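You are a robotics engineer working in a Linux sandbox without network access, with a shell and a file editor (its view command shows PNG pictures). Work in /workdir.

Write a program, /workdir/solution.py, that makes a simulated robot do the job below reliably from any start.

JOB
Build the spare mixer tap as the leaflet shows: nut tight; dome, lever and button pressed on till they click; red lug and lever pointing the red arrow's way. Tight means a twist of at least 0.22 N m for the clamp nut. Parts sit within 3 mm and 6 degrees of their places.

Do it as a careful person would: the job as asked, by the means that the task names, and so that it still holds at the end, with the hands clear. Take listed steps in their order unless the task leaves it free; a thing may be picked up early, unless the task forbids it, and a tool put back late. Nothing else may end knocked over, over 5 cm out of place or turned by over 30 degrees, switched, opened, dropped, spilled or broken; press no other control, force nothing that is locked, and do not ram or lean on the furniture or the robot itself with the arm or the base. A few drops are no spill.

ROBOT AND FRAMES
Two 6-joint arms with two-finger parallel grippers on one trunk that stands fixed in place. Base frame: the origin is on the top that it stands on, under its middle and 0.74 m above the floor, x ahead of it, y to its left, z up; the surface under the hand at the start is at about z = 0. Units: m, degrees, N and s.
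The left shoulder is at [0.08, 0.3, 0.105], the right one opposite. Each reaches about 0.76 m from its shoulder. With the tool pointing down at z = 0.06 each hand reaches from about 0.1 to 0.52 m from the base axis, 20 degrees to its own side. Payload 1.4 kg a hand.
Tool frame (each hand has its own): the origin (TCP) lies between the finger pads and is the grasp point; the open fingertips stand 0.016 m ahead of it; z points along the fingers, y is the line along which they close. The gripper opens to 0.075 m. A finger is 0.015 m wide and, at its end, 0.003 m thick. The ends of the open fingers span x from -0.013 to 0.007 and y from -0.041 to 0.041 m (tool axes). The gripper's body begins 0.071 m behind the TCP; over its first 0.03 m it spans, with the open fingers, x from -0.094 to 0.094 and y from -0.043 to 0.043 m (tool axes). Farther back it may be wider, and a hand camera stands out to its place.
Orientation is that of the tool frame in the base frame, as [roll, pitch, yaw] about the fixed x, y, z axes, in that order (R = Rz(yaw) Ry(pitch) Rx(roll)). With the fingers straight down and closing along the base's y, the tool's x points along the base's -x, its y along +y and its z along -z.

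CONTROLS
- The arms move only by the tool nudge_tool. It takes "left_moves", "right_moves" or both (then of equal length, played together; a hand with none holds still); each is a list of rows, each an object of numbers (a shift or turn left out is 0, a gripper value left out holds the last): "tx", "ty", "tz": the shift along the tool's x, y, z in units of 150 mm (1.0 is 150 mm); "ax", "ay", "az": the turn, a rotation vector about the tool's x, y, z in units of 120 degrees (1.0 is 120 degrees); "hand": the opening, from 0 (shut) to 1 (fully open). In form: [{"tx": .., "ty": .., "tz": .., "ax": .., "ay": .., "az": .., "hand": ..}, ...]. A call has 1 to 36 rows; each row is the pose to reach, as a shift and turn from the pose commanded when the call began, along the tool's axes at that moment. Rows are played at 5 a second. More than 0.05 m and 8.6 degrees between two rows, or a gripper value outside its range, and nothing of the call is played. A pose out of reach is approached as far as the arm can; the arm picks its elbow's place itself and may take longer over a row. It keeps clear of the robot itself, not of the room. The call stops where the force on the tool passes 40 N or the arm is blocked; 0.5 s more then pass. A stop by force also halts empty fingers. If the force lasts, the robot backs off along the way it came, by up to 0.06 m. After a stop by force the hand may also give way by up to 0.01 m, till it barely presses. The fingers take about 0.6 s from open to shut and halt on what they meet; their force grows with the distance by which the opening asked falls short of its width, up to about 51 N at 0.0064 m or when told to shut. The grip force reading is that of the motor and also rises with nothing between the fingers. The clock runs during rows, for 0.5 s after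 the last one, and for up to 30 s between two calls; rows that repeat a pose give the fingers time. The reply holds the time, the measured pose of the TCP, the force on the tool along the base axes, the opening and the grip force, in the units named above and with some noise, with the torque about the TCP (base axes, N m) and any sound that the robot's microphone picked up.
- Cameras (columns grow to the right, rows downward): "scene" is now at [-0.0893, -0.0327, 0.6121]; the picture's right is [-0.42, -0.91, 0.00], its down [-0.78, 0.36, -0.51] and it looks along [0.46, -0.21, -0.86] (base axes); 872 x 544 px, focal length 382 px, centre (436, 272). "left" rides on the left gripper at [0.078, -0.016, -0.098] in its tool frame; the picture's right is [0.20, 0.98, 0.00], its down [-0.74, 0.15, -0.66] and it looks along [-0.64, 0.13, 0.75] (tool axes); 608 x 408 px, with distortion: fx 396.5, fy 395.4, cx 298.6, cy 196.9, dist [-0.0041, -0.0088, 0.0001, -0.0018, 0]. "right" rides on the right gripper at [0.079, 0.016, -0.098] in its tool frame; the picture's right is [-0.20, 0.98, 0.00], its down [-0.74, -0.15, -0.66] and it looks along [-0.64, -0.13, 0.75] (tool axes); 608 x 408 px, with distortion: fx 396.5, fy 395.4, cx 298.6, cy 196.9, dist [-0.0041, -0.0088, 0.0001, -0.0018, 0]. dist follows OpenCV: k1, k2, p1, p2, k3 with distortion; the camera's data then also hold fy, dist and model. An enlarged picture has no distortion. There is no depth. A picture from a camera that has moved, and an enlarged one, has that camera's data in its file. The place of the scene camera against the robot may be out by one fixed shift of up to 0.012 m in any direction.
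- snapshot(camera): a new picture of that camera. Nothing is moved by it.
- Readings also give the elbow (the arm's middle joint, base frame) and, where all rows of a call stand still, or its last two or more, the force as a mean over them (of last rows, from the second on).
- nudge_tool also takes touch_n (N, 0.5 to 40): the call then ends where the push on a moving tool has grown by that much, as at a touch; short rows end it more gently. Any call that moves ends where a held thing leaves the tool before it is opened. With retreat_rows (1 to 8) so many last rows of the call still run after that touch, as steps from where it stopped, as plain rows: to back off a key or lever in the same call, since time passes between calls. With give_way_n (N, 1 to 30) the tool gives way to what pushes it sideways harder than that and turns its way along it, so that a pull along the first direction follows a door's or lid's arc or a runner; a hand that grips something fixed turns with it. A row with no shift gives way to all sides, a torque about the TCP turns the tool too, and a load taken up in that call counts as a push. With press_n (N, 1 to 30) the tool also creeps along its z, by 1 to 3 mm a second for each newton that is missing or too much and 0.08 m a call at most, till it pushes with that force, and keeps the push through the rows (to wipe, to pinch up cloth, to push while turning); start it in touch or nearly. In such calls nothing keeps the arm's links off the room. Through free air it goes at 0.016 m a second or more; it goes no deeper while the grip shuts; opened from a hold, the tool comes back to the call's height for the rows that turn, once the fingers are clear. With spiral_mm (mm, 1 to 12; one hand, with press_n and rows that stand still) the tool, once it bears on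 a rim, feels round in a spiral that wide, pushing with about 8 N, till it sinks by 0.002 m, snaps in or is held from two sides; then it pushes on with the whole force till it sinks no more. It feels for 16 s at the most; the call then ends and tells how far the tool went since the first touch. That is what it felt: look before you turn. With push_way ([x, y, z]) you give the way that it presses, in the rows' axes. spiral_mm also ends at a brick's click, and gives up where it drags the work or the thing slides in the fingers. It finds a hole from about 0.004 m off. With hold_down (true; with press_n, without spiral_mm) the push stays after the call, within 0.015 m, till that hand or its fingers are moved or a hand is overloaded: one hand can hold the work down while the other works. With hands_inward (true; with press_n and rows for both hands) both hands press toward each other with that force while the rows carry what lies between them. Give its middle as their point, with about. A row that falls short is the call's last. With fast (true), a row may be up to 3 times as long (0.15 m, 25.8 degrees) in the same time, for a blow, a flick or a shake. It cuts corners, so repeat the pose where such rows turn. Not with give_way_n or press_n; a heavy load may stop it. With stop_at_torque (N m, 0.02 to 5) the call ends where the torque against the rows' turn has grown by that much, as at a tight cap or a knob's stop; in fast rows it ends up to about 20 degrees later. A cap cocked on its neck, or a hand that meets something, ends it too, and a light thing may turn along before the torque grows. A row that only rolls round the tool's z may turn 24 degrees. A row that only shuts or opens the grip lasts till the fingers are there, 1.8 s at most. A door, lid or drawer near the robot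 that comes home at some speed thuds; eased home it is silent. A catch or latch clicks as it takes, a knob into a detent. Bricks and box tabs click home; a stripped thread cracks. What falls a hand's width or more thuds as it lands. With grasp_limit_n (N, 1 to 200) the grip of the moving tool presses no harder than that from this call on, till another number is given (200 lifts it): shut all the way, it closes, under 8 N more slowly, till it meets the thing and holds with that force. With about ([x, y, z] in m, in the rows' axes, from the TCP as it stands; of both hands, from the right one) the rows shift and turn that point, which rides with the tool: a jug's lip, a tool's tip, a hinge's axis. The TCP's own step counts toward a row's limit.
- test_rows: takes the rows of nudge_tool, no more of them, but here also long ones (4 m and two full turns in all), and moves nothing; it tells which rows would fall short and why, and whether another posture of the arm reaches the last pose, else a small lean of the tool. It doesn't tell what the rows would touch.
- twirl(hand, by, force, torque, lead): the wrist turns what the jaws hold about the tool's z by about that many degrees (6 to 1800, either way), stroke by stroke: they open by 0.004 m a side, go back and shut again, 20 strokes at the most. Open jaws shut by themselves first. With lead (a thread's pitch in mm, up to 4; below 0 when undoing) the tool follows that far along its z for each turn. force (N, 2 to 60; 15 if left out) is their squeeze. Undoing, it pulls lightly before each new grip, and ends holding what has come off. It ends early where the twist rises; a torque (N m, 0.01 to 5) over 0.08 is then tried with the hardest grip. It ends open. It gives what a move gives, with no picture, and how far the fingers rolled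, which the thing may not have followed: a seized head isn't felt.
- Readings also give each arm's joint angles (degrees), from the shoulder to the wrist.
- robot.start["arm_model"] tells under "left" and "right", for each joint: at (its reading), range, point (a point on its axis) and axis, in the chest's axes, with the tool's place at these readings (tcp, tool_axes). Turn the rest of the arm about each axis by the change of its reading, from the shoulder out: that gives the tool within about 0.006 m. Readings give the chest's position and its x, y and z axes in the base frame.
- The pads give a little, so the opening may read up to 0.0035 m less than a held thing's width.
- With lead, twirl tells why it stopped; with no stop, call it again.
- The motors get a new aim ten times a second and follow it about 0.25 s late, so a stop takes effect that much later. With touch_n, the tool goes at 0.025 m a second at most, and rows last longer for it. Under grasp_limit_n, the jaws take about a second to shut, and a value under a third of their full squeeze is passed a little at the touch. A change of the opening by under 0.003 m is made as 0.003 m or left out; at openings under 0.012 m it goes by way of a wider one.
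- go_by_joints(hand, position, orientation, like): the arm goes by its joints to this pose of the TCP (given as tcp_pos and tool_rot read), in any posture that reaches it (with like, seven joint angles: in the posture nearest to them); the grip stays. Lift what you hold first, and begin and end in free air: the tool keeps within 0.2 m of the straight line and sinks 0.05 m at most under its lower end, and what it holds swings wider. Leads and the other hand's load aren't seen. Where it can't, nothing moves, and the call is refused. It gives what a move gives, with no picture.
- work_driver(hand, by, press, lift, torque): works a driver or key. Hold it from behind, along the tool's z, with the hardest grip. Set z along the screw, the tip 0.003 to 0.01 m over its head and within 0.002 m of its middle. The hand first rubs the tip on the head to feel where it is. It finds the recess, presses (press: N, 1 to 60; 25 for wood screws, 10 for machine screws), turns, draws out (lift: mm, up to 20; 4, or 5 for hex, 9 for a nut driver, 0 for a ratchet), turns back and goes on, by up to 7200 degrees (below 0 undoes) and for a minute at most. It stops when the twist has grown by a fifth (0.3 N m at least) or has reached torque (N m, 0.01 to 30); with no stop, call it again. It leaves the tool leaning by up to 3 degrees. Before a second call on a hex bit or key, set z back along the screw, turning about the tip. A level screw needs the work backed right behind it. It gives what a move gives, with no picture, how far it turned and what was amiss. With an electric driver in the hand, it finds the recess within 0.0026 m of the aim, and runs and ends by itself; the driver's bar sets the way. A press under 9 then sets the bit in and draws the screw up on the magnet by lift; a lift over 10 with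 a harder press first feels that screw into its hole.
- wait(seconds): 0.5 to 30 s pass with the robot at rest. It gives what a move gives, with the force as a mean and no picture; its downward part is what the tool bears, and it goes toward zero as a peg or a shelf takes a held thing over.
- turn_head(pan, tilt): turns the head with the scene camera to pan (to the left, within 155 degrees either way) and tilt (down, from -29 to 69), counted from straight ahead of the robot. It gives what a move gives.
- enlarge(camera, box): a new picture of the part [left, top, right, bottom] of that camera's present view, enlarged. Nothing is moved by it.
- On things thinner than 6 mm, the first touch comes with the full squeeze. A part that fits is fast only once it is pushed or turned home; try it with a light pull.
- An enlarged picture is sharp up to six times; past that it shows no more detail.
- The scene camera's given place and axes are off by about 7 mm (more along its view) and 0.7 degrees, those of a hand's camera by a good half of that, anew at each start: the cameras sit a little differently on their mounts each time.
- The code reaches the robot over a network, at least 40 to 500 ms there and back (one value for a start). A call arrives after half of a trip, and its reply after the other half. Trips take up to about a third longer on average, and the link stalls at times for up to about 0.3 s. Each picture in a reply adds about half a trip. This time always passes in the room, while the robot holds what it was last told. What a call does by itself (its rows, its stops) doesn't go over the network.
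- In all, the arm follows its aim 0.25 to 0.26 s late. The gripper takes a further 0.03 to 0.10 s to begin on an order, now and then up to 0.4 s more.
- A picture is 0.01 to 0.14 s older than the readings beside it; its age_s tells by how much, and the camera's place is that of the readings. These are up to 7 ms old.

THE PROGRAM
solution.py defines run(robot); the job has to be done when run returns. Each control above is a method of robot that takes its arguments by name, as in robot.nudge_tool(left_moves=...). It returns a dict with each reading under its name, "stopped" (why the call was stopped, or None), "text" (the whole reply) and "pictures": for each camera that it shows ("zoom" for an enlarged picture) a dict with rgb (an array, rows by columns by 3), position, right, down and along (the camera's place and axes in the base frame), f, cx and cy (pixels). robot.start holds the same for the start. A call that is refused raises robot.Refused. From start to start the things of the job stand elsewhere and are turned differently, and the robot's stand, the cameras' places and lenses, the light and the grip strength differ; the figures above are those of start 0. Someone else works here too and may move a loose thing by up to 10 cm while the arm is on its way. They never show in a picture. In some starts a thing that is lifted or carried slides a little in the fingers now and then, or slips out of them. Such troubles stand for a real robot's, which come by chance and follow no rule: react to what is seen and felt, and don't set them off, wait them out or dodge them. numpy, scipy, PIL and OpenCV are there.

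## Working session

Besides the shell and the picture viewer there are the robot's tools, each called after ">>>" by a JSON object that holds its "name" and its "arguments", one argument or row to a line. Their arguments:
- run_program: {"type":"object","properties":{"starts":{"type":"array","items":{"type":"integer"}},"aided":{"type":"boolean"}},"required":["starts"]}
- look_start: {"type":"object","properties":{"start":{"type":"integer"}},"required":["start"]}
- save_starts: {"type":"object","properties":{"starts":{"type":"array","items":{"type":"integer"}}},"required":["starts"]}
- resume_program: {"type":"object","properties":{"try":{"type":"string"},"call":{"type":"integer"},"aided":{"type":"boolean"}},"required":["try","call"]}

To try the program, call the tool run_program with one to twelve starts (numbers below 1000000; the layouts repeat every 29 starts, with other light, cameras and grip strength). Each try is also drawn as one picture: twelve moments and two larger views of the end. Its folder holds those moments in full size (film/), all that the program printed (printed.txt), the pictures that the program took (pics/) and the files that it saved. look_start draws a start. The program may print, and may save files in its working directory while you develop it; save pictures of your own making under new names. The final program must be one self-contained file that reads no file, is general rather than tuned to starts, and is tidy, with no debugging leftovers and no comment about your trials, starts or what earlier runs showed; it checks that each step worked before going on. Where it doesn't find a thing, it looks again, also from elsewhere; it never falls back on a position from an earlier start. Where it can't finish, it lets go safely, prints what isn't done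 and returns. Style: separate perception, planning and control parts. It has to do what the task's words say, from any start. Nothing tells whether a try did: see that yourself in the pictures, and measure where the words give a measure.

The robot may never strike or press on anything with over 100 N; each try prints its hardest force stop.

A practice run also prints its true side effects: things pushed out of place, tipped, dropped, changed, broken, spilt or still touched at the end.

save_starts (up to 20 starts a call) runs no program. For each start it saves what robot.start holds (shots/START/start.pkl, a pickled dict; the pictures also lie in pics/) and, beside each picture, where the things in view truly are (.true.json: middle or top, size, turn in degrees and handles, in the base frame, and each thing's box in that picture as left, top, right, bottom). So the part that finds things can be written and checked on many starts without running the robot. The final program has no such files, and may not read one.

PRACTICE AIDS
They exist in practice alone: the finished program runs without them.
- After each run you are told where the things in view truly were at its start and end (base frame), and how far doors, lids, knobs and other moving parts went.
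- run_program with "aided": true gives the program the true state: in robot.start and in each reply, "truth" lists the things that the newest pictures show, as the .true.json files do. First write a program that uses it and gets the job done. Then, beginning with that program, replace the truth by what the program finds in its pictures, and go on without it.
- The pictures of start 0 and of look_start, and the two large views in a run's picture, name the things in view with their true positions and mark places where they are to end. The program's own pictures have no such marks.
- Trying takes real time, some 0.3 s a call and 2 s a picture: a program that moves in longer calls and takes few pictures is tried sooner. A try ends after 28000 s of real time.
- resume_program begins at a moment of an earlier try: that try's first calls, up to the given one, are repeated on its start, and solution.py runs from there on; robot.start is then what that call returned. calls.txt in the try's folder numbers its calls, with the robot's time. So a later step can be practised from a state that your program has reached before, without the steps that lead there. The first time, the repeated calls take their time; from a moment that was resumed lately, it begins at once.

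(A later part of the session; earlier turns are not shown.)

```bash
cd /workdir; cat src/d_kinematics.py; sed -n 1,260p src/f_planning.py
```

```text
# ======================================================================================
# KINEMATICS of one arm in the frame of its own base; all functions take stacks of inputs
# ======================================================================================

ARM_BASES = {"left": shift(0.06, 0.3, 0.105), "right": shift(0.06, -0.3, 0.105)}
SHOULDER, UPPER_ARM, FOREARM, WRIST = 0.02, 0.264, (0.245, 0.06), 0.074
TOOL_OFFSET = np.array([0.044, 0.0, 0.1663])
TOOL_AXES = np.array([[0, 0, 1.0], [0, 1, 0], [-1, 0, 0]])
JOINT_LOW = np.array([-140, -80, -68, -88, -88, -118]) * DEG
JOINT_HIGH = np.array([140, 110, 66, 88, 88, 118]) * DEG
JOINT_STIFFNESS = np.array([80, 80, 80, 10, 10, 10.0])


def turns(axis, angles):
    """Stack of rotation matrices about the x (0), y (1) or z (2) axis."""
    R = np.zeros(np.shape(angles) + (3, 3))
    i, j = (axis + 1) % 3, (axis + 2) % 3
    R[..., axis, axis] = 1
    R[..., i, i] = R[..., j, j] = np.cos(angles)
    R[..., j, i] = np.sin(angles)
    R[..., i, j] = -R[..., j, i]
    return R


def forward(q):
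    """Tool pose, the points of shoulder, elbow, forearm end and wrist, and the axis of the fifth joint."""
    swing, upper, fore, pitch = q[..., 0], q[..., 1], q[..., 1:3].sum(-1), q[..., 1:4].sum(-1)
    out = np.cumsum([SHOULDER + 0 * upper, UPPER_ARM * np.sin(upper),
                     FOREARM[0] * np.cos(fore) + FOREARM[1] * np.sin(fore), WRIST * np.cos(pitch)], axis=0)
    high = np.cumsum([0 * upper, UPPER_ARM * np.cos(upper),
                      FOREARM[1] * np.cos(fore) - FOREARM[0] * np.sin(fore), -WRIST * np.sin(pitch)], axis=0)
    points = np.moveaxis(np.stack([out * np.cos(swing), out * np.sin(swing), high], -1), 0, -2)
    link = turns(2, swing) @ turns(1, pitch)
    T = np.zeros(q.shape[:-1] + (4, 4))
    T[..., :3, :3] = link @ turns(2, q[..., 4]) @ turns(0, q[..., 5]) @ TOOL_AXES
    T[..., :3, 3] = points[..., 3, :] + T[..., :3, :3] @ TOOL_OFFSET
    T[..., 3, 3] = 1
    return T, points, link[..., 2]


def inverse(T, stretch=False):
    """Joint angles for tool poses; where they are out of reach, not-a-number or else the arm stretched."""
    R = T[..., :3, :3]
    wrist = T[..., :3, 3] - R @ TOOL_OFFSET
    swing = np.arctan2(wrist[..., 1], wrist[..., 0])
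    M = turns(2, -swing) @ R @ TOOL_AXES.T
    pitch = np.arctan2(-M[..., 2, 0], M[..., 0, 0])
    out = np.hypot(wrist[..., 0], wrist[..., 1]) - SHOULDER - WRIST * np.cos(pitch)
    high = wrist[..., 2] + WRIST * np.sin(pitch)
    fore = math.hypot(*FOREARM)
    cosine = (out ** 2 + high ** 2 - UPPER_ARM ** 2 - fore ** 2) / (2 * UPPER_ARM * fore)
    bend = np.arccos(np.where(np.abs(cosine) <= 1, cosine, 1.0 if stretch else np.nan))
    upper = np.arctan2(out, high) - np.arctan2(fore * np.sin(bend), UPPER_ARM + fore * np.cos(bend))
    elbow = bend - math.pi / 2 + math.atan2(FOREARM[1], FOREARM[0])
    return np.stack([swing, upper, elbow, pitch - upper - elbow, np.arcsin(np.clip(M[..., 1, 0], -1, 1)),
                     np.arctan2(-M[..., 1, 2], M[..., 1, 1])], -1)


def joint_margin(q):
    """Least distance of any joint from its end, or of the wrist from where the first joint would lose its say."""
    upper, fore, pitch = q[..., 1], q[..., 1:3].sum(-1), q[..., 1:4].sum(-1)
    out = SHOULDER + UPPER_ARM * np.sin(upper) + FOREARM[0] * np.cos(fore) + FOREARM[1] * np.sin(fore) \
        + WRIST * np.cos(pitch)
    return np.nan_to_num(np.minimum(np.minimum(q - JOINT_LOW, JOINT_HIGH - q).min(-1), (out - 0.05) / 0.25), nan=-9.0)


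def jacobian(q, point):
    """For each joint, the shift of a point that rides on the tool and the tool's turn (6 x 6)."""
    T, points, fifth = forward(q)
    level = np.stack([-np.sin(q[..., 0]), np.cos(q[..., 0]), 0 * q[..., 0]], -1)
    axes = np.stack([UP + 0 * level, level, level, level, fifth, T[..., :3, 2]], -2)
    levers = point[..., None, :] - np.concatenate([0 * points[..., :1, :], points, points[..., 3:, :]], -2)
    return np.concatenate([np.cross(axes, levers), axes], -1)


def strain(q, wrench):
    """How far the soft joints have to be asked beyond q for a force and a torque at the tool's origin."""
    return jacobian(q, forward(q)[0][..., :3, 3]) @ wrench / JOINT_STIFFNESS


def tool_axes(heading, lean):
    """Tool pose with the fingers down, leaning forward toward the heading."""
    return turn_z(heading) @ turn_y(-lean) @ np.diag([-1.0, 1, -1, 1])


def hand_balls():
    """Balls (x, y, z, radius in metres) that cover the hand, and which finger (-1, 0, 1) moves each."""
    finger = [(5, 1.3, 15, 1.4), (-4, 1.3, 15, 1.4), (5, 1.6, 9, 1.7), (-9, 1.6, 9, 1.7), (4.5, 2.2, 2, 2.3),
              (-16, 2.2, 2, 2.3), (3.5, 3, -7, 3.1), (-22, 3, -7, 3.1), (2.5, 4.2, -17, 4.3), (-14, 4.2, -17, 4.3),
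              (-29, 4.2, -17, 4.3), (0.5, 7.2, -29, 6), (-20, 7, -29, 6), (-39, 7, -29, 6), (-1, 10.5, -42, 8),
              (-28, 10, -42, 8), (-54, 9, -45, 7), (-72, 9, -50, 7), (-3, 13, -59, 10), (-30, 13, -59, 10),
              (-60, 13, -59, 10), (-89, 10, -55, 8)]
    body = [(x, y, -78, 12) for x in (-2, -23, -44, -65, -86) for y in (-34, 0, 34)]
    body += [(-44, 0, -105, 32), (-84, 0, -98, 20), (-44, 0, -140, 32), (5, 0, -121, 10), (30, 0, -119, 13),
             (55, 0, -117, 16), (87, 14, -111, 23), (87, -14, -111, 23)]
    balls = np.array(finger + [(x, -y, z, r) for x, y, z, r in finger] + body) * MM
    return balls, np.repeat([1, -1, 0], [len(finger), len(finger), len(body)])


HAND_BALLS, BALL_FINGER = hand_balls()
# Balls on the links: shares of shoulder, elbow, forearm end and wrist, offset along the fifth joint, radius.
LINK_BALLS = np.array([(0.75, 0.25, 0, 0, 0, 0.045), (0.5, 0.5, 0, 0, 0, 0.045), (0.25, 0.75, 0, 0, 0, 0.045),
                       (0, 1, 0, 0, 0, 0.06), (0, 0.75, 0.25, 0, 0, 0.065), (0, 0.5, 0.5, 0, 0, 0.055),
                       (0, 0.25, 0.75, 0, 0, 0.045), (0, 0, 1, 0, 0, 0.045), (0, 0, 0, 1, 0, 0.04),
                       (0, 0, 0, 1, 0.06, 0.042)])
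BALL_RADII = np.r_[HAND_BALLS[:, 3], LINK_BALLS[:, 5]]
SIGHTING_WEIGHTS = 1 / np.array([0.5 * MM] * 3 + [0.0018] * 3)


def hand_ball_centres(T, opening):
    return carried(T, HAND_BALLS[:, :3] + np.multiply.outer(np.multiply.outer(opening, BALL_FINGER), (0, 0.5, 0)))


def ball_centres(q, opening):
    """Centres of the balls that cover hand and links."""
    T, points, fifth = forward(q)
    links = LINK_BALLS[:, :4] @ points + LINK_BALLS[:, 4:5] * fifth[..., None, :]
    return np.concatenate([hand_ball_centres(T, opening), links], -2)


def dip(T, level):
    """How far the fingertips of tools at these poses reach below a level."""
    tips = np.array([(FINGER_SECTIONS[-1][1], 0, FINGER_SECTIONS[-1][0]), (FINGER_FRONT, 0, FINGER_SECTIONS[-1][0])])
    return np.maximum(level - carried(T, tips * MM)[..., 2].min(-1), 0)


class ArmModel:
    """One arm as it truly stands: its base, joint zeros and camera mount differ from what it reports."""

    SPREAD = np.r_[0.018, 0.012, 0.004, 0.012, 0.015, 0.015,
                   1e-4, 0.008, 0.008, 0.05, 0.05, 0.05,
                   0.0005, 0.0005, 0.0005, 0.004, 0.004, 0.004]

    def __init__(self, side, mount):
        self.side, self.seen_mount, self.sightings = side, mount, []
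        self.adopt(np.zeros(len(self.SPREAD)))

    def adopt(self, x):
        self.x = x
        self.base, self.zeros, self.mount = moved(ARM_BASES[self.side], x[:6]), x[6:12], moved(self.seen_mount, x[12:])

    def tool(self, q):
        """True tool poses at these joint readings."""
        return self.base @ forward(q + self.zeros)[0]

    def joints(self, T):
        """Joint readings at which the tool truly has these poses."""
        return inverse(inv(self.base) @ T) - self.zeros

    def margin(self, q):
        return np.minimum(joint_margin(q), joint_margin(q + self.zeros))

    def balls(self, q, opening):
        return apply(self.base, ball_centres(q + self.zeros, opening))

    def sensitivity(self, q, point):
        """How much each unknown shows, in standard errors, in a view of a point from each set of joints."""
        x, cameras = self.x, []
        for step in np.vstack([0 * x, np.diag(self.SPREAD) * 0.01]):
            self.adopt(x + step)
            cameras.append(self.tool(q) @ self.mount)
        self.adopt(x)
        D = np.array(cameras[1:]) @ np.linalg.inv(cameras[0])
        effect = np.concatenate([D[..., :3, :3] @ point + D[..., :3, 3] - point, D[..., (2, 0, 1), (1, 2, 0)]], -1)
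        return (effect * SIGHTING_WEIGHTS * 100).transpose(1, 2, 0)

    def learn(self, q, seen, truth, weights):
        """Takes in that a thing with the pose truth showed at the pose seen (camera frame), and refits."""
        self.sightings.append((q, seen, truth, weights))
        qs, seens, truths, weights = (np.array(column) for column in zip(*self.sightings))

        def misses(x):
            self.adopt(x)
            T = self.tool(qs) @ self.mount @ seens
            turn = Rotation.from_matrix(T[:, :3, :3] @ truths[:, :3, :3].transpose(0, 2, 1)).as_rotvec()
            miss = (np.c_[T[:, :3, 3] - truths[:, :3, 3], turn] * weights).ravel()
            return np.r_[miss / (1 + (miss / 2.5) ** 2) ** 0.25, x / self.SPREAD]

        self.adopt(least_squares(misses, self.x, x_scale=self.SPREAD, max_nfev=15).x)


# ======================================================================================
# PLANNING: the room and the free paths through it
# ======================================================================================

FAR = 0.05
TRUNK_FOOT = disc(58, 0, 70)
ROBOT_SOLIDS = [TRUNK_FOOT, disc(30, 0, 700), rod((0, 50), (-130, 560), 30), disc(110, 520, 700, x=-110)]
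ARM_FOOT = [disc(55, -105, 40), block(-38, 38, -102, 102, -105, -95)]
# The robot's controller, which goes by its readings, keeps its hands out of the first and its links out of the second.
BARRED = ([solid for base in ARM_BASES.values() for solid in placed([disc(67, -105, 50)], base)], [disc(42, 0, 700)])
SCENE_EYE = np.array([-0.09, -0.02, 0.61])
FOLDED = np.array([0, -30, 15, 70, 0, 0]) * DEG
PARKED = {"left": np.array([20, -40, 14, 15, 0, 0]) * DEG, "right": np.array([-20, -40, 14, 15, 0, 0]) * DEG}
FINGERTIP_BALLS = np.r_[(BALL_FINGER != 0) & (HAND_BALLS[:, 2] > -0.01), np.zeros(len(LINK_BALLS), bool)]


def other_side(side):
    return "left" if side == "right" else "right"


def distance(solids, points, radii=0.0):
    """Gap between each ball and the nearest solid, FAR at the most."""
    flat = points.reshape(-1, 3).astype(np.float32)
    reach = FAR + np.max(radii)
    gaps = np.full(len(flat), reach, np.float32)
    if not len(flat):
        return gaps.reshape(points.shape[:-1])
    columns, low, high = flat.T.copy(), flat.min(0), flat.max(0)
    for T, half, rounding in solids:
        middle, size = T[:3, 3], np.abs(T[:3, :3]) @ half + reach
        if (middle + size < low).any() or (middle - size > high).any():
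            continue
        near = np.flatnonzero(np.abs(columns[2] - middle[2]) < size[2])
        for axis in (1, 0):
            near = near[np.abs(columns[axis, near] - middle[axis]) < size[axis]]
        x, y, z = (np.abs((flat[near] - middle) @ T[:3, :3]) - (half - (rounding, rounding, 0))).T
        side = np.hypot(np.maximum(x, 0), np.maximum(y, 0)) + np.minimum(np.maximum(x, y), 0) - rounding
        gap = np.hypot(np.maximum(side, 0), np.maximum(z, 0)) + np.minimum(np.maximum(side, z), 0)
        gaps[near] = np.minimum(gaps[near], gap)
    return np.minimum(gaps.reshape(points.shape[:-1]) - radii, FAR)


class Thing:
    """A shape at a pose; fitted once it is part of the tap, lost when it has been missed there."""

    def __init__(self, shape, T, fitted=False):
        self.shape, self.T, self.fitted, self.lost = shape, T, fitted, False

    def solids(self):
        return placed(self.shape.solids, self.T)

    def middle(self):
        return apply(self.T, self.shape.middle)


class Room:
    """What is known to stand on the table, the mat's borders and what lies beyond them, and the arms."""

    def __init__(self):
        self.things, self.walls, self.arms = [], [], {}
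        self.board = self.mat = None

    def set_mat(self, borders):
        """A wall stands along the mat's far side, and other people's things lie beyond its ends."""
        self.mat, widths = borders, -borders[:, 2] - np.roll(borders[:, 2], 2)
        far = np.argmin(widths + 0.01 * borders[:, 2])
        self.walls = [solid for k, room, height in ((far, 0, 900), ((far + 1) % 4, 150, 180), (far - 1, 150, 180))
                      for solid in placed([block(room, room + 300, -1200, 1200, 0, height)],
                                          turn_z(math.atan2(borders[k, 1], borders[k, 0])) @ shift(x=-borders[k, 2]))]

    def mat_cells(self):
        """Points all over the mat that are within reach and not under a thing."""
        cells = lattice(np.arange(-0.1, 0.8, 0.025), np.arange(-0.9, 0.9, 0.025), 0.006)
        reach = np.min([np.linalg.norm(cells - arm.base[:3, 3], axis=1) for arm in self.arms.values()], axis=0)
        return cells[(cells[:, :2] @ self.mat[:, :2].T + self.mat[:, 2] < -0.02).all(1) & (reach < 0.66)
                     & (distance(self.solids() + self.arm_feet(), cells) > 0.008)]

    def arm_feet(self):
        return [solid for arm in self.arms.values() for solid in placed(ARM_FOOT, arm.base)]

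    def all(self, shape, fitted=False):
        return [thing for thing in self.things if thing.shape is shape and thing.fitted == fitted]

    def solids(self, without=(), fitted=True):
        return ROBOT_SOLIDS + self.walls + [solid for thing in self.things if thing not in without
                                            and (fitted or not thing.fitted) for solid in thing.solids()]

    def supports(self, but=None):
        """The flat solids on which a part may lie."""
        counts = {BOARD: 1, STAND: 1, REST: 3, GASKET: 1, PLATE: 1}
        return [solid for thing in self.things if thing is not but for solid in thing.solids()[:counts.get(thing.shape, 0)]]

    def arm_solids(self, side, q):
        chosen = np.r_[0, np.flatnonzero(BALL_FINGER < 0)[0], np.flatnonzero(BALL_RADII > 0.02)]
        balls = zip(self.arms[side].balls(q, FULL_OPENING)[chosen], np.maximum(BALL_RADII[chosen], 0.04))
        return [(pose(centre), np.full(3, r), r) for centre, r in balls] + placed(ARM_FOOT, self.arms[side].base)

    def space(self, side, without=(), other=None):
        """The free space of one arm, with the other one parked or at the given joints."""
        idle = other_side(side)
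        others = self.arm_solids(idle, PARKED[idle] if other is None else other)
        return Space(self.arms[side], self.solids(without) + others, self.solids(without, fitted=False) + others)

    def tap_mesh(self, without=()):
        """The board with all that is fitted on it, in the board's frame."""
        return sum((thing.shape.mesh.at(inv(self.board.T) @ thing.T) for thing in self.things
                    if thing.fitted and thing is not self.board and thing not in without), BOARD.mesh)

    def seat(self, thing, height):
        """Notes a part as fitted at that height on the tap; the spout hangs a little in its bearing."""
        yaw = yaw_of(inv(self.board.T) @ thing.T) if thing.shape is SPOUT else 0.0
        thing.T = self.board.T @ shift(z=height) @ turn_z(yaw) @ turn_y(1.1 * DEG * (thing.shape is SPOUT))
        thing.fitted = True

    def move_board(self, T):
        change = T @ inv(self.board.T)
        for thing in self.things:
            if thing.fitted:
                thing.T = change @ thing.T

    def on_tap(self, T):
        return norm(T[:2, 3] - self.board.T[:2, 3]) < 0.012 and T[2, 3] > 0.03 and tilt_of(T) < 25 * DEG

    def lift(self, thing):
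        """How far a thing has to be raised straight up before it is free."""
        if self.on_tap(thing.T):
            top = max(other.T[2, 3] + other.shape.top for other in self.things
                      if other.fitted and other.shape is not SPOUT)
            return max(0.01, top + 0.008 - thing.T[2, 3])
        return 0.055 if thing.shape is SPOUT and tilt_of(thing.T) < 8 * DEG else 0.025


def apart(a, b):
    """Lengths of the moves from each of some sets of joints to each of some others."""
    return np.linalg.norm((np.array(a)[:, None] - np.array(b)) * (1.3, 1.3, 1, 0.7, 0.7, 0.5), axis=2)


def passable(a, b, free):
    q = np.linspace(a, b, 3 + int(np.abs(a - b).max() / 0.02))
    return free(q).all()


def grow_together(start, goal, free):
    """Grows a tree of free moves from each end till they meet; gives the way through them, or None."""
    chance, trees, count = np.random.default_rng(0), ([[start]], [[goal]]), 24
    for round_ in range(50):
        own, other = trees[round_ % 2], trees[1 - round_ % 2]
        tips = np.array([chain[-1] for chain in own])
        share = np.clip(chance.uniform(-0.5, 1.5, (count, 1)), 0, 1)
        aims = np.where(chance.random((count, 1)) < 0.6, start + share * (goal - start), chance.choice(tips, count))
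        aims += min(0.6, 0.2 + 0.03 * round_) * (chance.normal(size=(count, 6)) * (0.6, 1, 1, 0.8, 0.5, 0.7)
                                                 - (0, 0.6, 0.2, 0.2, 0, 0))
        nearest = apart(aims, tips).argmin(1)
        steps = aims - tips[nearest]
        steps /= np.maximum(1, np.abs(steps).max(1, keepdims=True) / 0.4)
        ways = tips[nearest, None] + np.linspace(0.05, 1, 20)[:, None] * steps[:, None]
        passed = np.cumprod(free(ways.reshape(-1, 6)).reshape(count, -1), axis=1).sum(1)
        grown = [own[k] + [way[n - 1 if n == len(way) else 2 * n // 3]] for k, way, n in zip(nearest, ways, passed) if n > 3]
        own += grown
        if grown:
            lengths = apart([chain[-1] for chain in grown], [chain[-1] for chain in other])
            for k in chance.permutation(len(grown))[:6]:
                way = grown[k] + other[lengths[k].argmin()][::-1]
                if passable(grown[k][-1], way[len(grown[k])], free):
                    return way[::-1] if round_ % 2 else way
    return None


def shortened(corners, free):
    """The same way with its detours cut off."""
    for _ in range(3):
        if len(corners) == 2:
            break
        points = [a + share * (b - a) for a, b in zip(corners, corners[1:]) for share in (0, 0.5)] + [corners[-1]]
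        corners, k = [points[0]], 0
        while k < len(points) - 1:
            k = next((n for n in range(len(points) - 1, k + 2 - k % 2, -1) if passable(points[k], points[n], free)),
                     k + 2 - k % 2)
            corners.append(points[k])
    return corners


class Space:
    """Collision tests for one arm."""

    def __init__(self, arm, solids, loose):
        self.arm, self.loose = arm, loose
        self.solids = solids + placed([block(-38, 38, -102, 102, -105, -98)], arm.base)
        self.column = placed([disc(46, -105, 50)], arm.base)

    def gaps(self, q, opening):
        """Gap of each ball of hand and links to the room, the table and the robot itself."""
        centres, told = self.arm.balls(q, opening), apply(ARM_BASES[self.arm.side], ball_centres(q, opening))
        hand, links = slice(len(HAND_BALLS)), slice(len(HAND_BALLS), None)
        gaps = np.minimum(distance(self.solids, centres, BALL_RADII), centres[..., 2] - BALL_RADII)
        for solids, points, some in ((self.column, centres, hand), (BARRED[0], told, hand), (BARRED[1], told, links)):
            gaps[..., some] = np.minimum(gaps[..., some], distance(solids, points[..., some, :], BALL_RADII[some]))
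        return gaps

    def load_gap(self, T, shape, solids=None):
        """Least gap of a shape at these poses."""
        return distance((self.solids if solids is None else solids) + self.column, carried(T, shape.skin)).min(-1)

    def crowding(self, q, opening):
        """Cost of standing at these joints: nothing in free air, infinite in collision."""
        gaps = self.gaps(q, opening)
        cost = (np.clip(1 - gaps / np.where(FINGERTIP_BALLS, 0.005, 0.014), 0, 1) ** 2 *
                np.where(FINGERTIP_BALLS, 0.25, 1.5)).sum(-1)
        return np.where((gaps > np.where(FINGERTIP_BALLS, -0.0012, 0.002)).all(-1), cost, np.inf)

    def sight_gap(self, q, point, eye=SCENE_EYE):
        """How near the arm, save for its fingertips, comes to the line from an eye to a point."""
        centres, way = self.arm.balls(q, 0.03)[..., ~FINGERTIP_BALLS, :] - point, unit(eye - point)[..., None, :]
        along = np.maximum((centres * way).sum(-1, keepdims=True), 0)
        return (np.linalg.norm(centres - along * way, axis=-1) - BALL_RADII[~FINGERTIP_BALLS]).min(-1)

    def clearance(self, q, opening, load):
        gap = self.gaps(q, opening).min(-1)
        if load is not None:
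            shape, held = load
            T = self.arm.tool(q) @ held
            gap = np.minimum(gap, np.minimum(self.load_gap(T, shape), carried(T, shape.skin)[..., 2].min(-1)))
        return gap

    def path(self, start, goal, opening, load=None, margin=0.022):
        """Corner points of a free way between two sets of joints, or None."""
        ends = np.array([start, goal])
        end_gaps, end_points = self.clearance(ends, opening, load), self.arm.tool(ends)[:, :3, 3]
        least = min(0, self.arm.margin(ends).min()) - 1e-6

        def free(q):
            away = np.linalg.norm(self.arm.tool(q)[:, None, :3, 3] - end_points, axis=2)
            needed = np.minimum(margin, (0.7 * np.maximum(end_gaps, 0) + np.minimum(end_gaps, 0) + 0.2 * away).min(1))
            return (self.clearance(q, opening, load) >= needed - 0.0005) & (self.arm.margin(q) >= least)

        corners = [start, goal] if passable(start, goal, free) else grow_together(start, goal, free)
        if corners is None:
            return self.path(start, goal, opening, load, margin / 2) if margin > 0.008 else None
        return shortened(corners, free)

    def posture_cost(self, stations, least=2 * DEG):
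        """Cost of tool poses that follow each other: stations are (stack of poses, openings or None)."""
        joints = [self.arm.joints(T) for T, _ in stations]
        margin = np.min([self.arm.margin(q) for q in joints], axis=0)
        cost = np.where(margin > least, 3 * np.clip(1 - margin / (10 * DEG), 0, 1) ** 2, np.inf)
        cost += 0.3 * np.nan_to_num(joints[0][..., 5] / 2) ** 2
        for q, (_, opening) in zip(joints, stations):
            if opening is not None:
                alive = np.isfinite(cost)
                cost[alive] += self.crowding(q[alive], np.broadcast_to(opening, cost.shape)[alive]) / 2
        return cost


def viewpoints(space, mark, near, far, margin, seed, leans=(-0.3, 0.8)):
    """Sets of joints, in free air, at which the hand's camera sees a point from a distance in that range."""
    arm, chance, count = space.arm, np.random.default_rng(seed), 6000
    toward = mark - arm.base[:3, 3]
    R = (turns(2, math.atan2(toward[1], toward[0]) + chance.uniform(-1.3, 1.3, count))
```

```bash
cd /workdir; sed -n 260,660p src/f_planning.py
```

```text
    R = (turns(2, math.atan2(toward[1], toward[0]) + chance.uniform(-1.3, 1.3, count))
         @ turns(1, -chance.uniform(*leans, count)) @ np.diag([-1.0, 1, -1]) @ turns(2, chance.normal(0, 0.3, count)))
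    rays = unit(np.c_[chance.uniform(-0.3, 0.3, count), chance.uniform(-0.35, 0.0, count), np.ones(count)])
    T = np.tile(np.eye(4), (count, 1, 1))
    T[:, :3, :3] = R
    T[:, :3, 3] = mark - np.einsum("nij,nj->ni", R, apply(arm.mount, rays * chance.uniform(near, far, (count, 1))))
    q = arm.joints(T)
    q = q[arm.margin(q) > 4 * DEG][:600]
    heights = arm.balls(q, FULL_OPENING)[..., 2] - BALL_RADII
    return q[(space.gaps(q, FULL_OPENING).min(1) > margin) & (heights.min(1) > 0.075)]


def behind_fingers(arm, q, points):
    """For each set of joints, which of the points the open fingers hide from the hand's camera."""
    local = carried(np.linalg.inv(arm.tool(q)), points)
    return fingers_at(FULL_OPENING).hides(arm.mount[:3, 3], local.reshape(-1, 3)).reshape(len(q), -1)


def witness_view(space, start, working, q_working, point, eye):
    """Joints from which the idle arm's camera sees a point of the tap past the working arm, and across the line
    from another eye; None if there are none."""
    q = np.vstack([viewpoints(space, point, 0.22, 0.5, 0.035, seed) for seed in range(2)])
    if not len(q):
        return None
    eyes = (space.arm.tool(q) @ space.arm.mount)[:, :3, 3]
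    ways, far = unit(eyes - point), np.linalg.norm(eyes - point, axis=1)
    rays = point + np.linspace(0.04, 0.3, 14)[:, None, None] * ways
    gap = np.minimum(working.sight_gap(q_working, point, eyes), distance(working.solids[:-1], rays[:9]).min(0))
    hidden = behind_fingers(space.arm, q, point + 0.01 * UP + np.vstack([0.018 * CORNERS, 0.035 * CORNERS]))
    cost = (8 * hidden.mean(1) + 6 * np.clip(1 - gap / 0.025, 0, 2) + 5 * (ways @ unit(eye - point)) ** 2 + 3 * far
            + 2 * ways[:, 2] ** 2 + 0.4 * np.abs(q - start).max(1) + 3 * (space.sight_gap(q, point) < 0.04))
    return q[cost.argmin()]


def next_search_view(space, cells, weights, seed):
    """Joints from which the hand's camera sees most of these weighted points, and the worth of that view. A slanting
    look is worth little, as the mat glares in it."""
    arm, chance, best = space.arm, np.random.default_rng(seed), (0.0, None)
    odds = weights / (0.1 + np.linalg.norm(cells - arm.base[:3, 3], axis=1)) ** 3
    q = np.vstack([viewpoints(space, cells[k], 0.2, 0.42, 0.02, seed + k, (-0.8, 0.5))[:25]
                   for k in chance.choice(len(cells), 8, p=odds / odds.sum())])
    for joints, camera in zip(q, arm.tool(q) @ arm.mount):
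        seen = apply(inv(camera), cells)
        x, y = seen[:, :2].T / np.maximum(seen[:, 2], 1e-3)
        shown = np.flatnonzero((np.abs(x) < 0.6) & (y > -0.36) & (y < 0.05) & (np.linalg.norm(seen, axis=1) < 0.55))
        ways = camera[:3, 3] - cells[shown]
        rays = cells[shown] + 0.004 * UP + np.linspace(0, 0.75, 12)[:, None, None] * ways
        worth = weights[shown] * np.clip((unit(ways)[:, 2] - 0.5) / 0.35, 0.05, 1)
        gain = worth[distance(space.solids + space.column, rays).min(0) > 0.003].sum() if len(shown) else 0.0
        best = max(best, (gain, joints), key=lambda entry: entry[0])
    return best


def next_board_view(space, board, start, seed):
    """Joints from which a view of the board tells most about the arm, for little travel."""
    arm, mark = space.arm, (board.T @ POST_MARK)[:3, 3]
    q = viewpoints(space, mark, 0.17, 0.3, 0.045 if len(arm.sightings) < 2 else 0.025, seed)
    if not len(q):
        raise Trouble("the board cannot be seen from anywhere")
    rim = apply(board.T, BOARD.skin[np.abs(BOARD.skin[:, 2] - DECK * MM) < 1e-4])
    seen = carried(np.linalg.inv(arm.tool(q) @ arm.mount), rim)
    share = (np.abs(seen[..., :2]) < seen[..., 2:] * (0.72, 0.48)).all(-1).mean(1)
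    known = arm.sensitivity(np.array([s[0] for s in arm.sightings]).reshape(-1, 6), mark).reshape(-1, len(arm.x))
    J = arm.sensitivity(q, mark)
    gain = np.linalg.slogdet(np.eye(len(arm.x)) + known.T @ known + J.transpose(0, 2, 1) @ J)[1]
    return q[np.argmax(gain - 0.8 * np.abs(q - start).max(1) + 12 * np.minimum(share, 0.75))]


# ======================================================================================
# PLANNING: the leaflet's steps, and the grasps with which each part gets home
# ======================================================================================

BACK_OFF = 0.045
HOVER = 0.007
PRESS_FORCES = (9, 14, 18, 22, 26, 30, 34)
LEANS = np.arange(-30, 46, 5) * DEG
HEADINGS = np.arange(0, 360, 10) * DEG


def opened(width):
    return np.minimum(width + 0.016, FULL_OPENING)


def pinch(heading, lean, lowest, level, behind=0.0):
    """Tool pose whose fingers reach down to the height lowest and cross the part's axis at the height level,
    or as far behind it as given (millimetres)."""
    tip = lowest + 5.7 * abs(math.sin(lean))
    ahead = (level - tip) * math.tan(lean) - behind
    return turn_z(heading) @ shift(ahead * MM, 0, tip * MM) @ tool_axes(0, lean) @ pose(-FINGERTIP)


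def lean_cost(lean):
    return ((lean - 12 * DEG) / (25 * DEG)) ** 2 * 0.7


class Grasps:
    """Tool poses in a part's frame, from rows of (pose, width in millimetres, cost, family, fit for fitting).

    Grasps of one family differ only by the part's own symmetry.
    """

    def __init__(self, shape, rows):
        T, width, cost, family, fits = (np.array(column) for column in zip(*rows))
        width, keep = width * MM, np.ones(len(T), bool)
        for opening, back, least in ((width + 0.002, 0, -0.0007), (opened(width), 0, 0.002),
                                     (opened(width), BACK_OFF / 2, 0.002), (opened(width), BACK_OFF, 0.002)):
            gaps = distance(shape.solids, hand_ball_centres(T @ shift(z=-back), opening), HAND_BALLS[:, 3])
            keep &= (gaps > np.where(BALL_FINGER != 0, least, 0.006)).all(1)
        self.T, self.width, self.cost, self.fits = T[keep], width[keep], cost[keep], fits[keep]
        self.family = np.unique(family[keep], return_inverse=True)[1]
        self.first = np.unique(self.family, return_index=True)[1]


def round_grasps(width, depths, level, symmetric=True, fits=True):
    """Grasps from all sides that reach down to the first depth, or to the second at least where a far leaning hand
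    would touch the mat."""
    rows = []
    for i, lean in enumerate(np.arange(-40, 56, 5) * DEG):
        heights = hand_ball_centres(pinch(0, lean, depths[0], level), 0.05)[:, 2] - HAND_BALLS[:, 3]
        rise = max(0.0, 3 - heights[~FINGERTIP_BALLS[:len(heights)]].min() / MM)
        if depths[0] + rise <= depths[1]:
            rows += [(pinch(heading, lean, depths[0] + rise, max(level, depths[0] + rise + 5)), width,
                      lean_cost(lean) + 0.3 * rise, 100 * i + (0 if symmetric else k), fits)
                     for k, heading in enumerate(HEADINGS)]
    return rows


def plate_grasps(width, depths):
    """Grasps across a long plate near its hole, from (lowest, cost) pairs."""
    choices = [(lean, behind, *depth) for lean in LEANS for behind in (-20, 0, 20, 35) for depth in depths]
    return [(pinch(heading, lean, lowest, 6, behind), width, lean_cost(lean) + abs(behind) / 40 + cost, k, True)
            for k, (lean, behind, lowest, cost) in enumerate(choices) for heading in (90 * DEG, 270 * DEG)]


def cartridge_grasps():
    """The cartridge is fitted by its stem; round its body it can only be moved."""
    return round_grasps(28, (3, 20), 15, symmetric=False, fits=False) + [
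        (pinch(k * 90 * DEG, lean, 35.5, 46), 7.0 if k % 2 else 10.2, lean_cost(lean) + 0.3 * (1 - k % 2),
         100 * i + 50 + k, True) for i, lean in enumerate(LEANS) for k in range(4)]


def spout_grasps():
    """Grasps round the pipe, from stations of (x, z, slope, width, depth short of the pads' middle, cost); away from
    the point of balance, or with the fingertips alone, the spout may droop in the fingers."""
    stations = ((97, 81, 40, 26, 0, 0), (78, 64.7, 40, 24.7, 0, 0.5), (60, 49.4, 40, 23.6, 0, 1.5),
                (117, 95.5, 33, 27, 0, 1.2), (134, 103.8, 24, 30, 0, 2.5),
                (88, 73.2, 40, 25.4, 7, 2), (69, 57, 40, 24.2, 7, 2.7))
    rows = [(shift(x * MM, 0, z * MM) @ turn_y(-slope * DEG) @ turn_x(roll * DEG) @ tool_axes(flip, lean * DEG)
             @ shift(2 * MM, 0, -short * MM), width, cost + (lean / 50) ** 2)
            for x, z, slope, width, short, cost in stations
            for flip in (0, math.pi) for roll in range(-90, 91, 15) for lean in range(-45, 46, 15)]
    return [row + (k, True) for k, row in enumerate(rows)]


class Step:
    """One picture of the leaflet. Heights (millimetres) are those of the part's origin: where it meets the
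    tap, where it has been led onto each narrow place, and where it comes to rest. A part that clicks on has
    a crown: the height of its top and the gap between the fingertips that press on it. A snug one has to be
    lined up from two sides."""

    def __init__(self, shape, grasps, squeeze, yaws, heights, rest=np.eye(4), crown=None, snug=False):
        self.shape, self.grasps, self.squeeze, self.snug = shape, Grasps(shape, grasps), squeeze, snug
        self.yaws, self.rest, self.crown = np.array(yaws), rest, crown
        self.entry, *self.stages, self.home = np.array(heights) * MM
        self.keyed = len(yaws) < 3

    def targets(self, board):
        return np.array([board @ shift(z=self.home) @ turn_z(yaw) for yaw in self.yaws])


def leaflet_steps():
    ring = round_grasps(48, (0, 2.5), 10.5)
    return [Step(GASKET, plate_grasps(56, ((-1.5, 0), (0, 1))), 20, (0, math.pi), (POST_TOP, 119, 100, 55, DECK)),
            Step(PLATE, plate_grasps(55, ((0, 0),)), 50, (0, math.pi), (POST_TOP, 119, 100, 56, 45)),
            Step(RING, ring, 16, HEADINGS, (POST_TOP, 119, 100, 62, 56)),
            Step(SPOUT, spout_grasps(), 60, HEADINGS, (POST_TOP, 119, 109, 99, 88, 77, 69, 64),
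                 rest=shift(z=12.3 * MM) @ turn_y(30 * DEG), snug=True),
            Step(RING, ring, 16, HEADINGS, (POST_TOP, 119, 105.2)),
            Step(CARTRIDGE, cartridge_grasps(), 30, (0,), (POST_TOP, 119, 109, 105), snug=True),
            Step(NUT, round_grasps(43, (3, 11), 14), 35, HEADINGS, (156.5, 131, 121)),
            Step(DOME, round_grasps(50, (2, 10), 13), 60, HEADINGS, (156.5, 138, 126, 114.5), crown=(25.7, 26)),
            Step(LEVER, round_grasps(36, (2, 12), 13, symmetric=False), 60, (0,), (156.5, 149, 141), crown=(22, 16),
                 snug=True),
            Step(BUTTON, round_grasps(17, (0, 2.5), 9), 60, HEADINGS, (168.5, 164), crown=(10.5, 0), snug=True)]


def taking_costs(space, T, lift, grasps, chosen):
    """Cost of taking (or setting down) a thing at pose T with each chosen grasp."""
    at, width = T @ grasps.T[chosen], grasps.width[chosen]
    return space.posture_cost([(at, opened(width)), (at @ shift(z=-BACK_OFF / 2), opened(width)),
                               (at @ shift(z=-BACK_OFF), opened(width)), (raised(at, lift), width)])


def fitting_costs(space, step, board, grips, widths, least=3.5 * DEG):
    """Cost of fitting a part held by each grip (tool in the part's frame), for each of the step's yaws."""
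    targets, rise = step.targets(board), step.entry + HOVER - step.home
    gap = np.minimum(space.load_gap(targets, step.shape, space.loose),
                     space.load_gap(raised(targets, rise), step.shape, space.loose))
    at, width = targets[None] @ grips[:, None], widths[:, None]
    low = raised(at, dip(at, step.home + 0.001))
    cost = space.posture_cost([(low, opened(width)), (raised(at, rise), width), (raised(at, rise / 2), width),
                               (low @ shift(z=-BACK_OFF), opened(width))], least)
    cost += np.where(gap > 0.004, 2 * np.clip(1 - gap / 0.04, 0, 1) ** 2, np.inf)
    if step.shape is SPOUT:
        alive = np.isfinite(cost)
        gap = space.sight_gap(space.arm.joints(raised(at[alive], rise)), apply(board, (0, 0, step.entry + 0.03)))
        cost[alive] += np.where(gap > 0.015, 2 * np.clip(1 - gap / 0.05, 0, 1), np.inf)
        cost += 0.4 * np.abs(wrap(step.yaws))
    return cost


def family_costs(space, step, board):
    """Cost of fitting the part with a grasp of each family."""
    grasps = step.grasps
    costs, first = np.full(len(grasps.first), np.inf), grasps.first[grasps.fits[grasps.first]]
    costs[grasps.family[first]] = fitting_costs(space, step, board, grasps.T[first], grasps.width[first]).min(1)
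    return costs


def free_spots(room, thing, rest, yaws):
    """Poses on the mat at which the thing could be set down, and how cramped each is."""
    spots = np.array([shift(x, y) @ turn_z(yaw) @ rest for x in np.arange(0.12, 0.55, 0.035)
                      for y in np.arange(-0.65, 0.65, 0.035) for yaw in yaws])
    skins = carried(spots, thing.shape.skin)
    gap = distance(room.solids([thing]) + room.arm_feet(), skins).min(1)
    on_mat = (skins[:, :, :2] @ room.mat[:, :2].T + room.mat[:, 2] < -0.03).all((1, 2))
    keep = (gap > 0.012) & on_mat
    return spots[keep], 2 * (1 - gap[keep] / FAR) ** 2


class Carry:
    """Which arm takes a part with which grasp, and the spot at which it is set down if it can't go home at once."""

    def __init__(self, cost, side, grasp, spot=None):
        self.cost, self.side, self.grasp, self.spot = cost, side, grasp, spot


def plan_carry(room, thing, step, fines):
    """The cheapest way home for a part, at once or by way of the mat; fines add to the cost of each arm's grasps."""
    grasps, spaces, takes, fits, plans = step.grasps, {}, {}, {}, []
    for side in room.arms:
        spaces[side] = space = room.space(side, [thing])
        takes[side] = grasps.cost + fines[side] + taking_costs(space, thing.T, room.lift(thing), grasps, slice(None))
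        fits[side] = family_costs(space, step, room.board.T)
        total = takes[side] + fits[side][grasps.family]
        plans.append(Carry(total.min(), side, int(total.argmin())))
    if min(plan.cost for plan in plans) > 5.5 + min(fit.min() for fit in fits.values()):
        plans += plan_relays(room, thing, step, spaces, takes, fits)
    return min(plans, key=lambda plan: plan.cost)


def plan_relays(room, thing, step, spaces, takes, fits):
    """Carries to spots on the mat from which the part can be taken anew and fitted."""
    grasps = step.grasps
    spots, cramped = free_spots(room, thing, step.rest, HEADINGS[::3] if step.keyed or step.shape is SPOUT else [0])
    depth = np.minimum(0, (hand_ball_centres(step.rest @ grasps.T, opened(grasps.width))[..., 2] - HAND_BALLS[:, 3]).min(1))
    legs = []
    for setting_down in (True, False):
        options = {}
        for side, space in spaces.items():
            if setting_down:
                by_family = np.full(len(grasps.first), np.inf)
                np.minimum.at(by_family, grasps.family, takes[side])
            else:
                by_family = fits[side] + grasps.cost[grasps.first]
            cost = np.where(depth < -0.0012, np.inf, by_family[grasps.family])
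            usable = np.flatnonzero(cost < cost.min() + 3) if np.isfinite(cost.min()) else []
            if len(usable):
                chosen = usable[::math.ceil(len(usable) / 47)]
                at = spots[:, None] @ grasps.T[chosen]
                reach = space.posture_cost([(at, None), (raised(at, 0.03), None)])
                options[side] = chosen, cost[chosen], (reach + cost[chosen]).min(1)
        if not options:
            return []
        legs.append(options)
    hopes = cramped + sum(np.min([hope for _, _, hope in options.values()], axis=0) for options in legs)
    hopes += np.linalg.norm(spots[:, :2, 3] - thing.T[:2, 3], axis=1)
    plans = []
    for k in np.argsort(hopes)[:min(150, np.isfinite(hopes).sum())]:
        if plans and min(plan.cost for plan in plans) < hopes[k] + 3.0:
            break
        best = []
        for options in legs:
            costs = [(cost + taking_costs(spaces[side], spots[k], 0.025, grasps, chosen), side, chosen)
                     for side, (chosen, cost, _) in options.items()]
            best.append(min((c.min(), side, chosen[c.argmin()]) for c, side, chosen in costs))
        (down, side, grasp), (up, _, _) = best
        kin = np.flatnonzero(grasps.family == grasps.family[grasp])
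        taken = kin[takes[side][kin].argmin()]
        plans.append(Carry(down + up + cramped[k] + 2.0, side, int(taken),
                           spots[k] @ grasps.T[grasp] @ inv(grasps.T[taken])))
    return plans


def plan_put_down(room, space, thing, step, grip, width):
    """A pose on the mat at which the thing can be set down as it is held: the way it rests, if that can be."""
    hanging = pose(rotation=(tool_axes(0, 15 * DEG) @ inv(grip))[:3, :3])
    for rest in (step.rest, raised(hanging, -apply(hanging, thing.shape.skin)[:, 2].min())):
        spots, cost = free_spots(room, thing, rest, HEADINGS[::3])
        cost += 8 * np.abs(np.linalg.norm(spots[:, :2, 3] - space.arm.base[:2, 3], axis=1) - 0.3) \
            + 3 * np.abs(spots[:, 1, 3]) + space.posture_cost([(spots @ grip, None)])
        best = np.argsort(cost)[:400]
        at = raised(spots[best] @ grip, dip(rest @ grip, 0.002))
        cost = cost[best] + space.posture_cost([(at, opened(width)), (raised(at, 0.025), width),
                                                (at @ shift(z=-BACK_OFF), opened(width))])
        if np.isfinite(cost).any():
            return spots[best[cost.argmin()]]
    raise Trouble(f"there is no place for the {thing.shape.name}")


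def leading_run(cost, q):
    """For each row of poses along an arc: how many of them, from the first on, can be passed without a jump."""
    smooth = np.nan_to_num(np.abs(np.diff(q, axis=1, prepend=q[:, :1])).max(-1), nan=9.0) < 25 * DEG
    return np.cumprod(np.isfinite(cost) & smooth, axis=1).sum(1)


def plan_stroke(space, T, grasps):
    """For the nut at pose T: the grasp at which the best clockwise stroke begins, and that stroke's angle."""
    at = T @ grasps.T
    cost = space.posture_cost([(at, opened(grasps.width)), (raised(at, -0.005), opened(grasps.width))], 4 * DEG)
    ends = cost + space.posture_cost([(at @ shift(z=-BACK_OFF), opened(grasps.width))])
    start = np.arange(len(at))
    arcs = start[:, None] - start[:, None] % len(HEADINGS) + (start[:, None] - np.arange(19)) % len(HEADINGS)
    count = leading_run(ends[arcs], space.arm.joints(at)[arcs])
    merit = np.where(np.arange(19) < count[:, None], np.arange(19) - 2 * np.maximum.accumulate(cost[arcs], axis=1), -99)
    grasp, steps = np.unravel_index(np.argmax(merit - grasps.cost[:, None]), merit.shape)
    return int(grasp), steps * 10 * DEG


def swivel_arcs(room, spout, yaw):
    """The spout's poses along each free way round from where it points to that yaw, the shorter first."""
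    now = yaw_of(inv(room.board.T) @ spout.T)
    short = wrap(yaw - now)
    solids = room.solids(fitted=False) + [solid for side in room.arms for solid in room.arm_solids(side, PARKED[side])]
    for angle in (short, short - math.copysign(2 * math.pi, short)):
        arc = np.array([room.board.T @ shift(z=spout.T[2, 3]) @ turn_z(now + a)
                        for a in np.linspace(0, angle, 2 + int(abs(angle) / (8 * DEG)))])
        gaps = distance(solids, carried(arc, SPOUT.skin)).min(1)
        if gaps.min() >= min(0.012, gaps[0] - 0.002, gaps[-1] - 0.002):
            yield arc


def plan_swivel(space, arc, grips, widths, costs):
    """The grip that takes the spout farthest along an arc: (merit, grip, number of the arc's poses passed)."""
    at, width = arc[None] @ grips[:, None], widths[:, None]
    cost = space.posture_cost([(at, opened(width))], 3 * DEG)
    count = leading_run(cost, space.arm.joints(at))
    ends = np.full(cost.shape, np.inf)
    alive = np.arange(len(arc)) < count[:, None]
    ends[alive] = space.posture_cost([(at[alive] @ shift(z=-BACK_OFF), np.broadcast_to(opened(width), cost.shape)[alive])])
    merit = np.arange(len(arc)) + 4 * (np.arange(len(arc)) == len(arc) - 1) \
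        - np.maximum.accumulate(cost, axis=1) - ends - ends[:, :1] - costs[:, None]
    merit[:, 0] = -np.inf
    grip, last = np.unravel_index(np.argmax(merit), merit.shape)
    return merit[grip, last], int(grip), int(last) + 1


def hindrance(room, spout, yaw, steps):
    """How much harder than usual these steps are while the spout points along that yaw."""
    before, total = spout.T, 0.0
    spout.T = room.board.T @ shift(z=before[2, 3]) @ turn_z(yaw)
    for step in steps:
        grasps, spaces = step.grasps, [room.space(side) for side in room.arms]
        costs = [min((family_costs(space, step, room.board.T) + grasps.cost[grasps.first]).min() for space in spaces)]
        if step.shape is NUT:
            span = max(plan_stroke(space, room.board.T @ shift(z=step.home), grasps)[1] for space in spaces)
            costs[0] += 2 * max(0, 100 * DEG / (span + 1e-6) - 1)
        for thing in room.all(step.shape):
            costs.append(min((taking_costs(room.space(side, [thing]), thing.T, room.lift(thing), grasps, slice(None))
                              + grasps.cost).min() for side in room.arms))
        total += np.clip(np.array(costs) - 2.0, 0, 20).sum()
    spout.T = before
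    return total


def best_spout_yaw(room, spout, steps):
    """Where the spout should point during these steps: the arrow's way, unless it is in the hands' way there."""
    best = hindrance(room, spout, 0.0, steps), 0.0
    for yaw in np.array([30, -30, 60, -60, 90, -90, 120, -120]) * DEG:
        trouble = 3.0 + 0.5 * abs(yaw)
        if trouble < best[0] and next(swivel_arcs(room, spout, yaw), None) is not None:
            best = min(best, (trouble + hindrance(room, spout, yaw, steps), yaw))
    return best[1]


def plan_press(space, T, step):
    """Cost and tool pose for pressing a part at pose T down with the fingertips on its top."""
    height, gap = step.crown
    poses = T @ np.array([pinch(heading, lean, height, height) for lean in LEANS for heading in HEADINGS])
    cost = space.posture_cost([(raised(poses, 0.003), gap * MM), (raised(poses, 0.025), gap * MM)])
    strained = (lambda q: q + strain(q, np.r_[-PRESS_FORCES[-1] * UP, 0, 0, 0]))(space.arm.joints(poses))
    cost += np.where(joint_margin(strained) > 0, 0, 6) + np.repeat((LEANS / (25 * DEG)) ** 2, len(HEADINGS))
    return cost.min(), poses[cost.argmin()]
```

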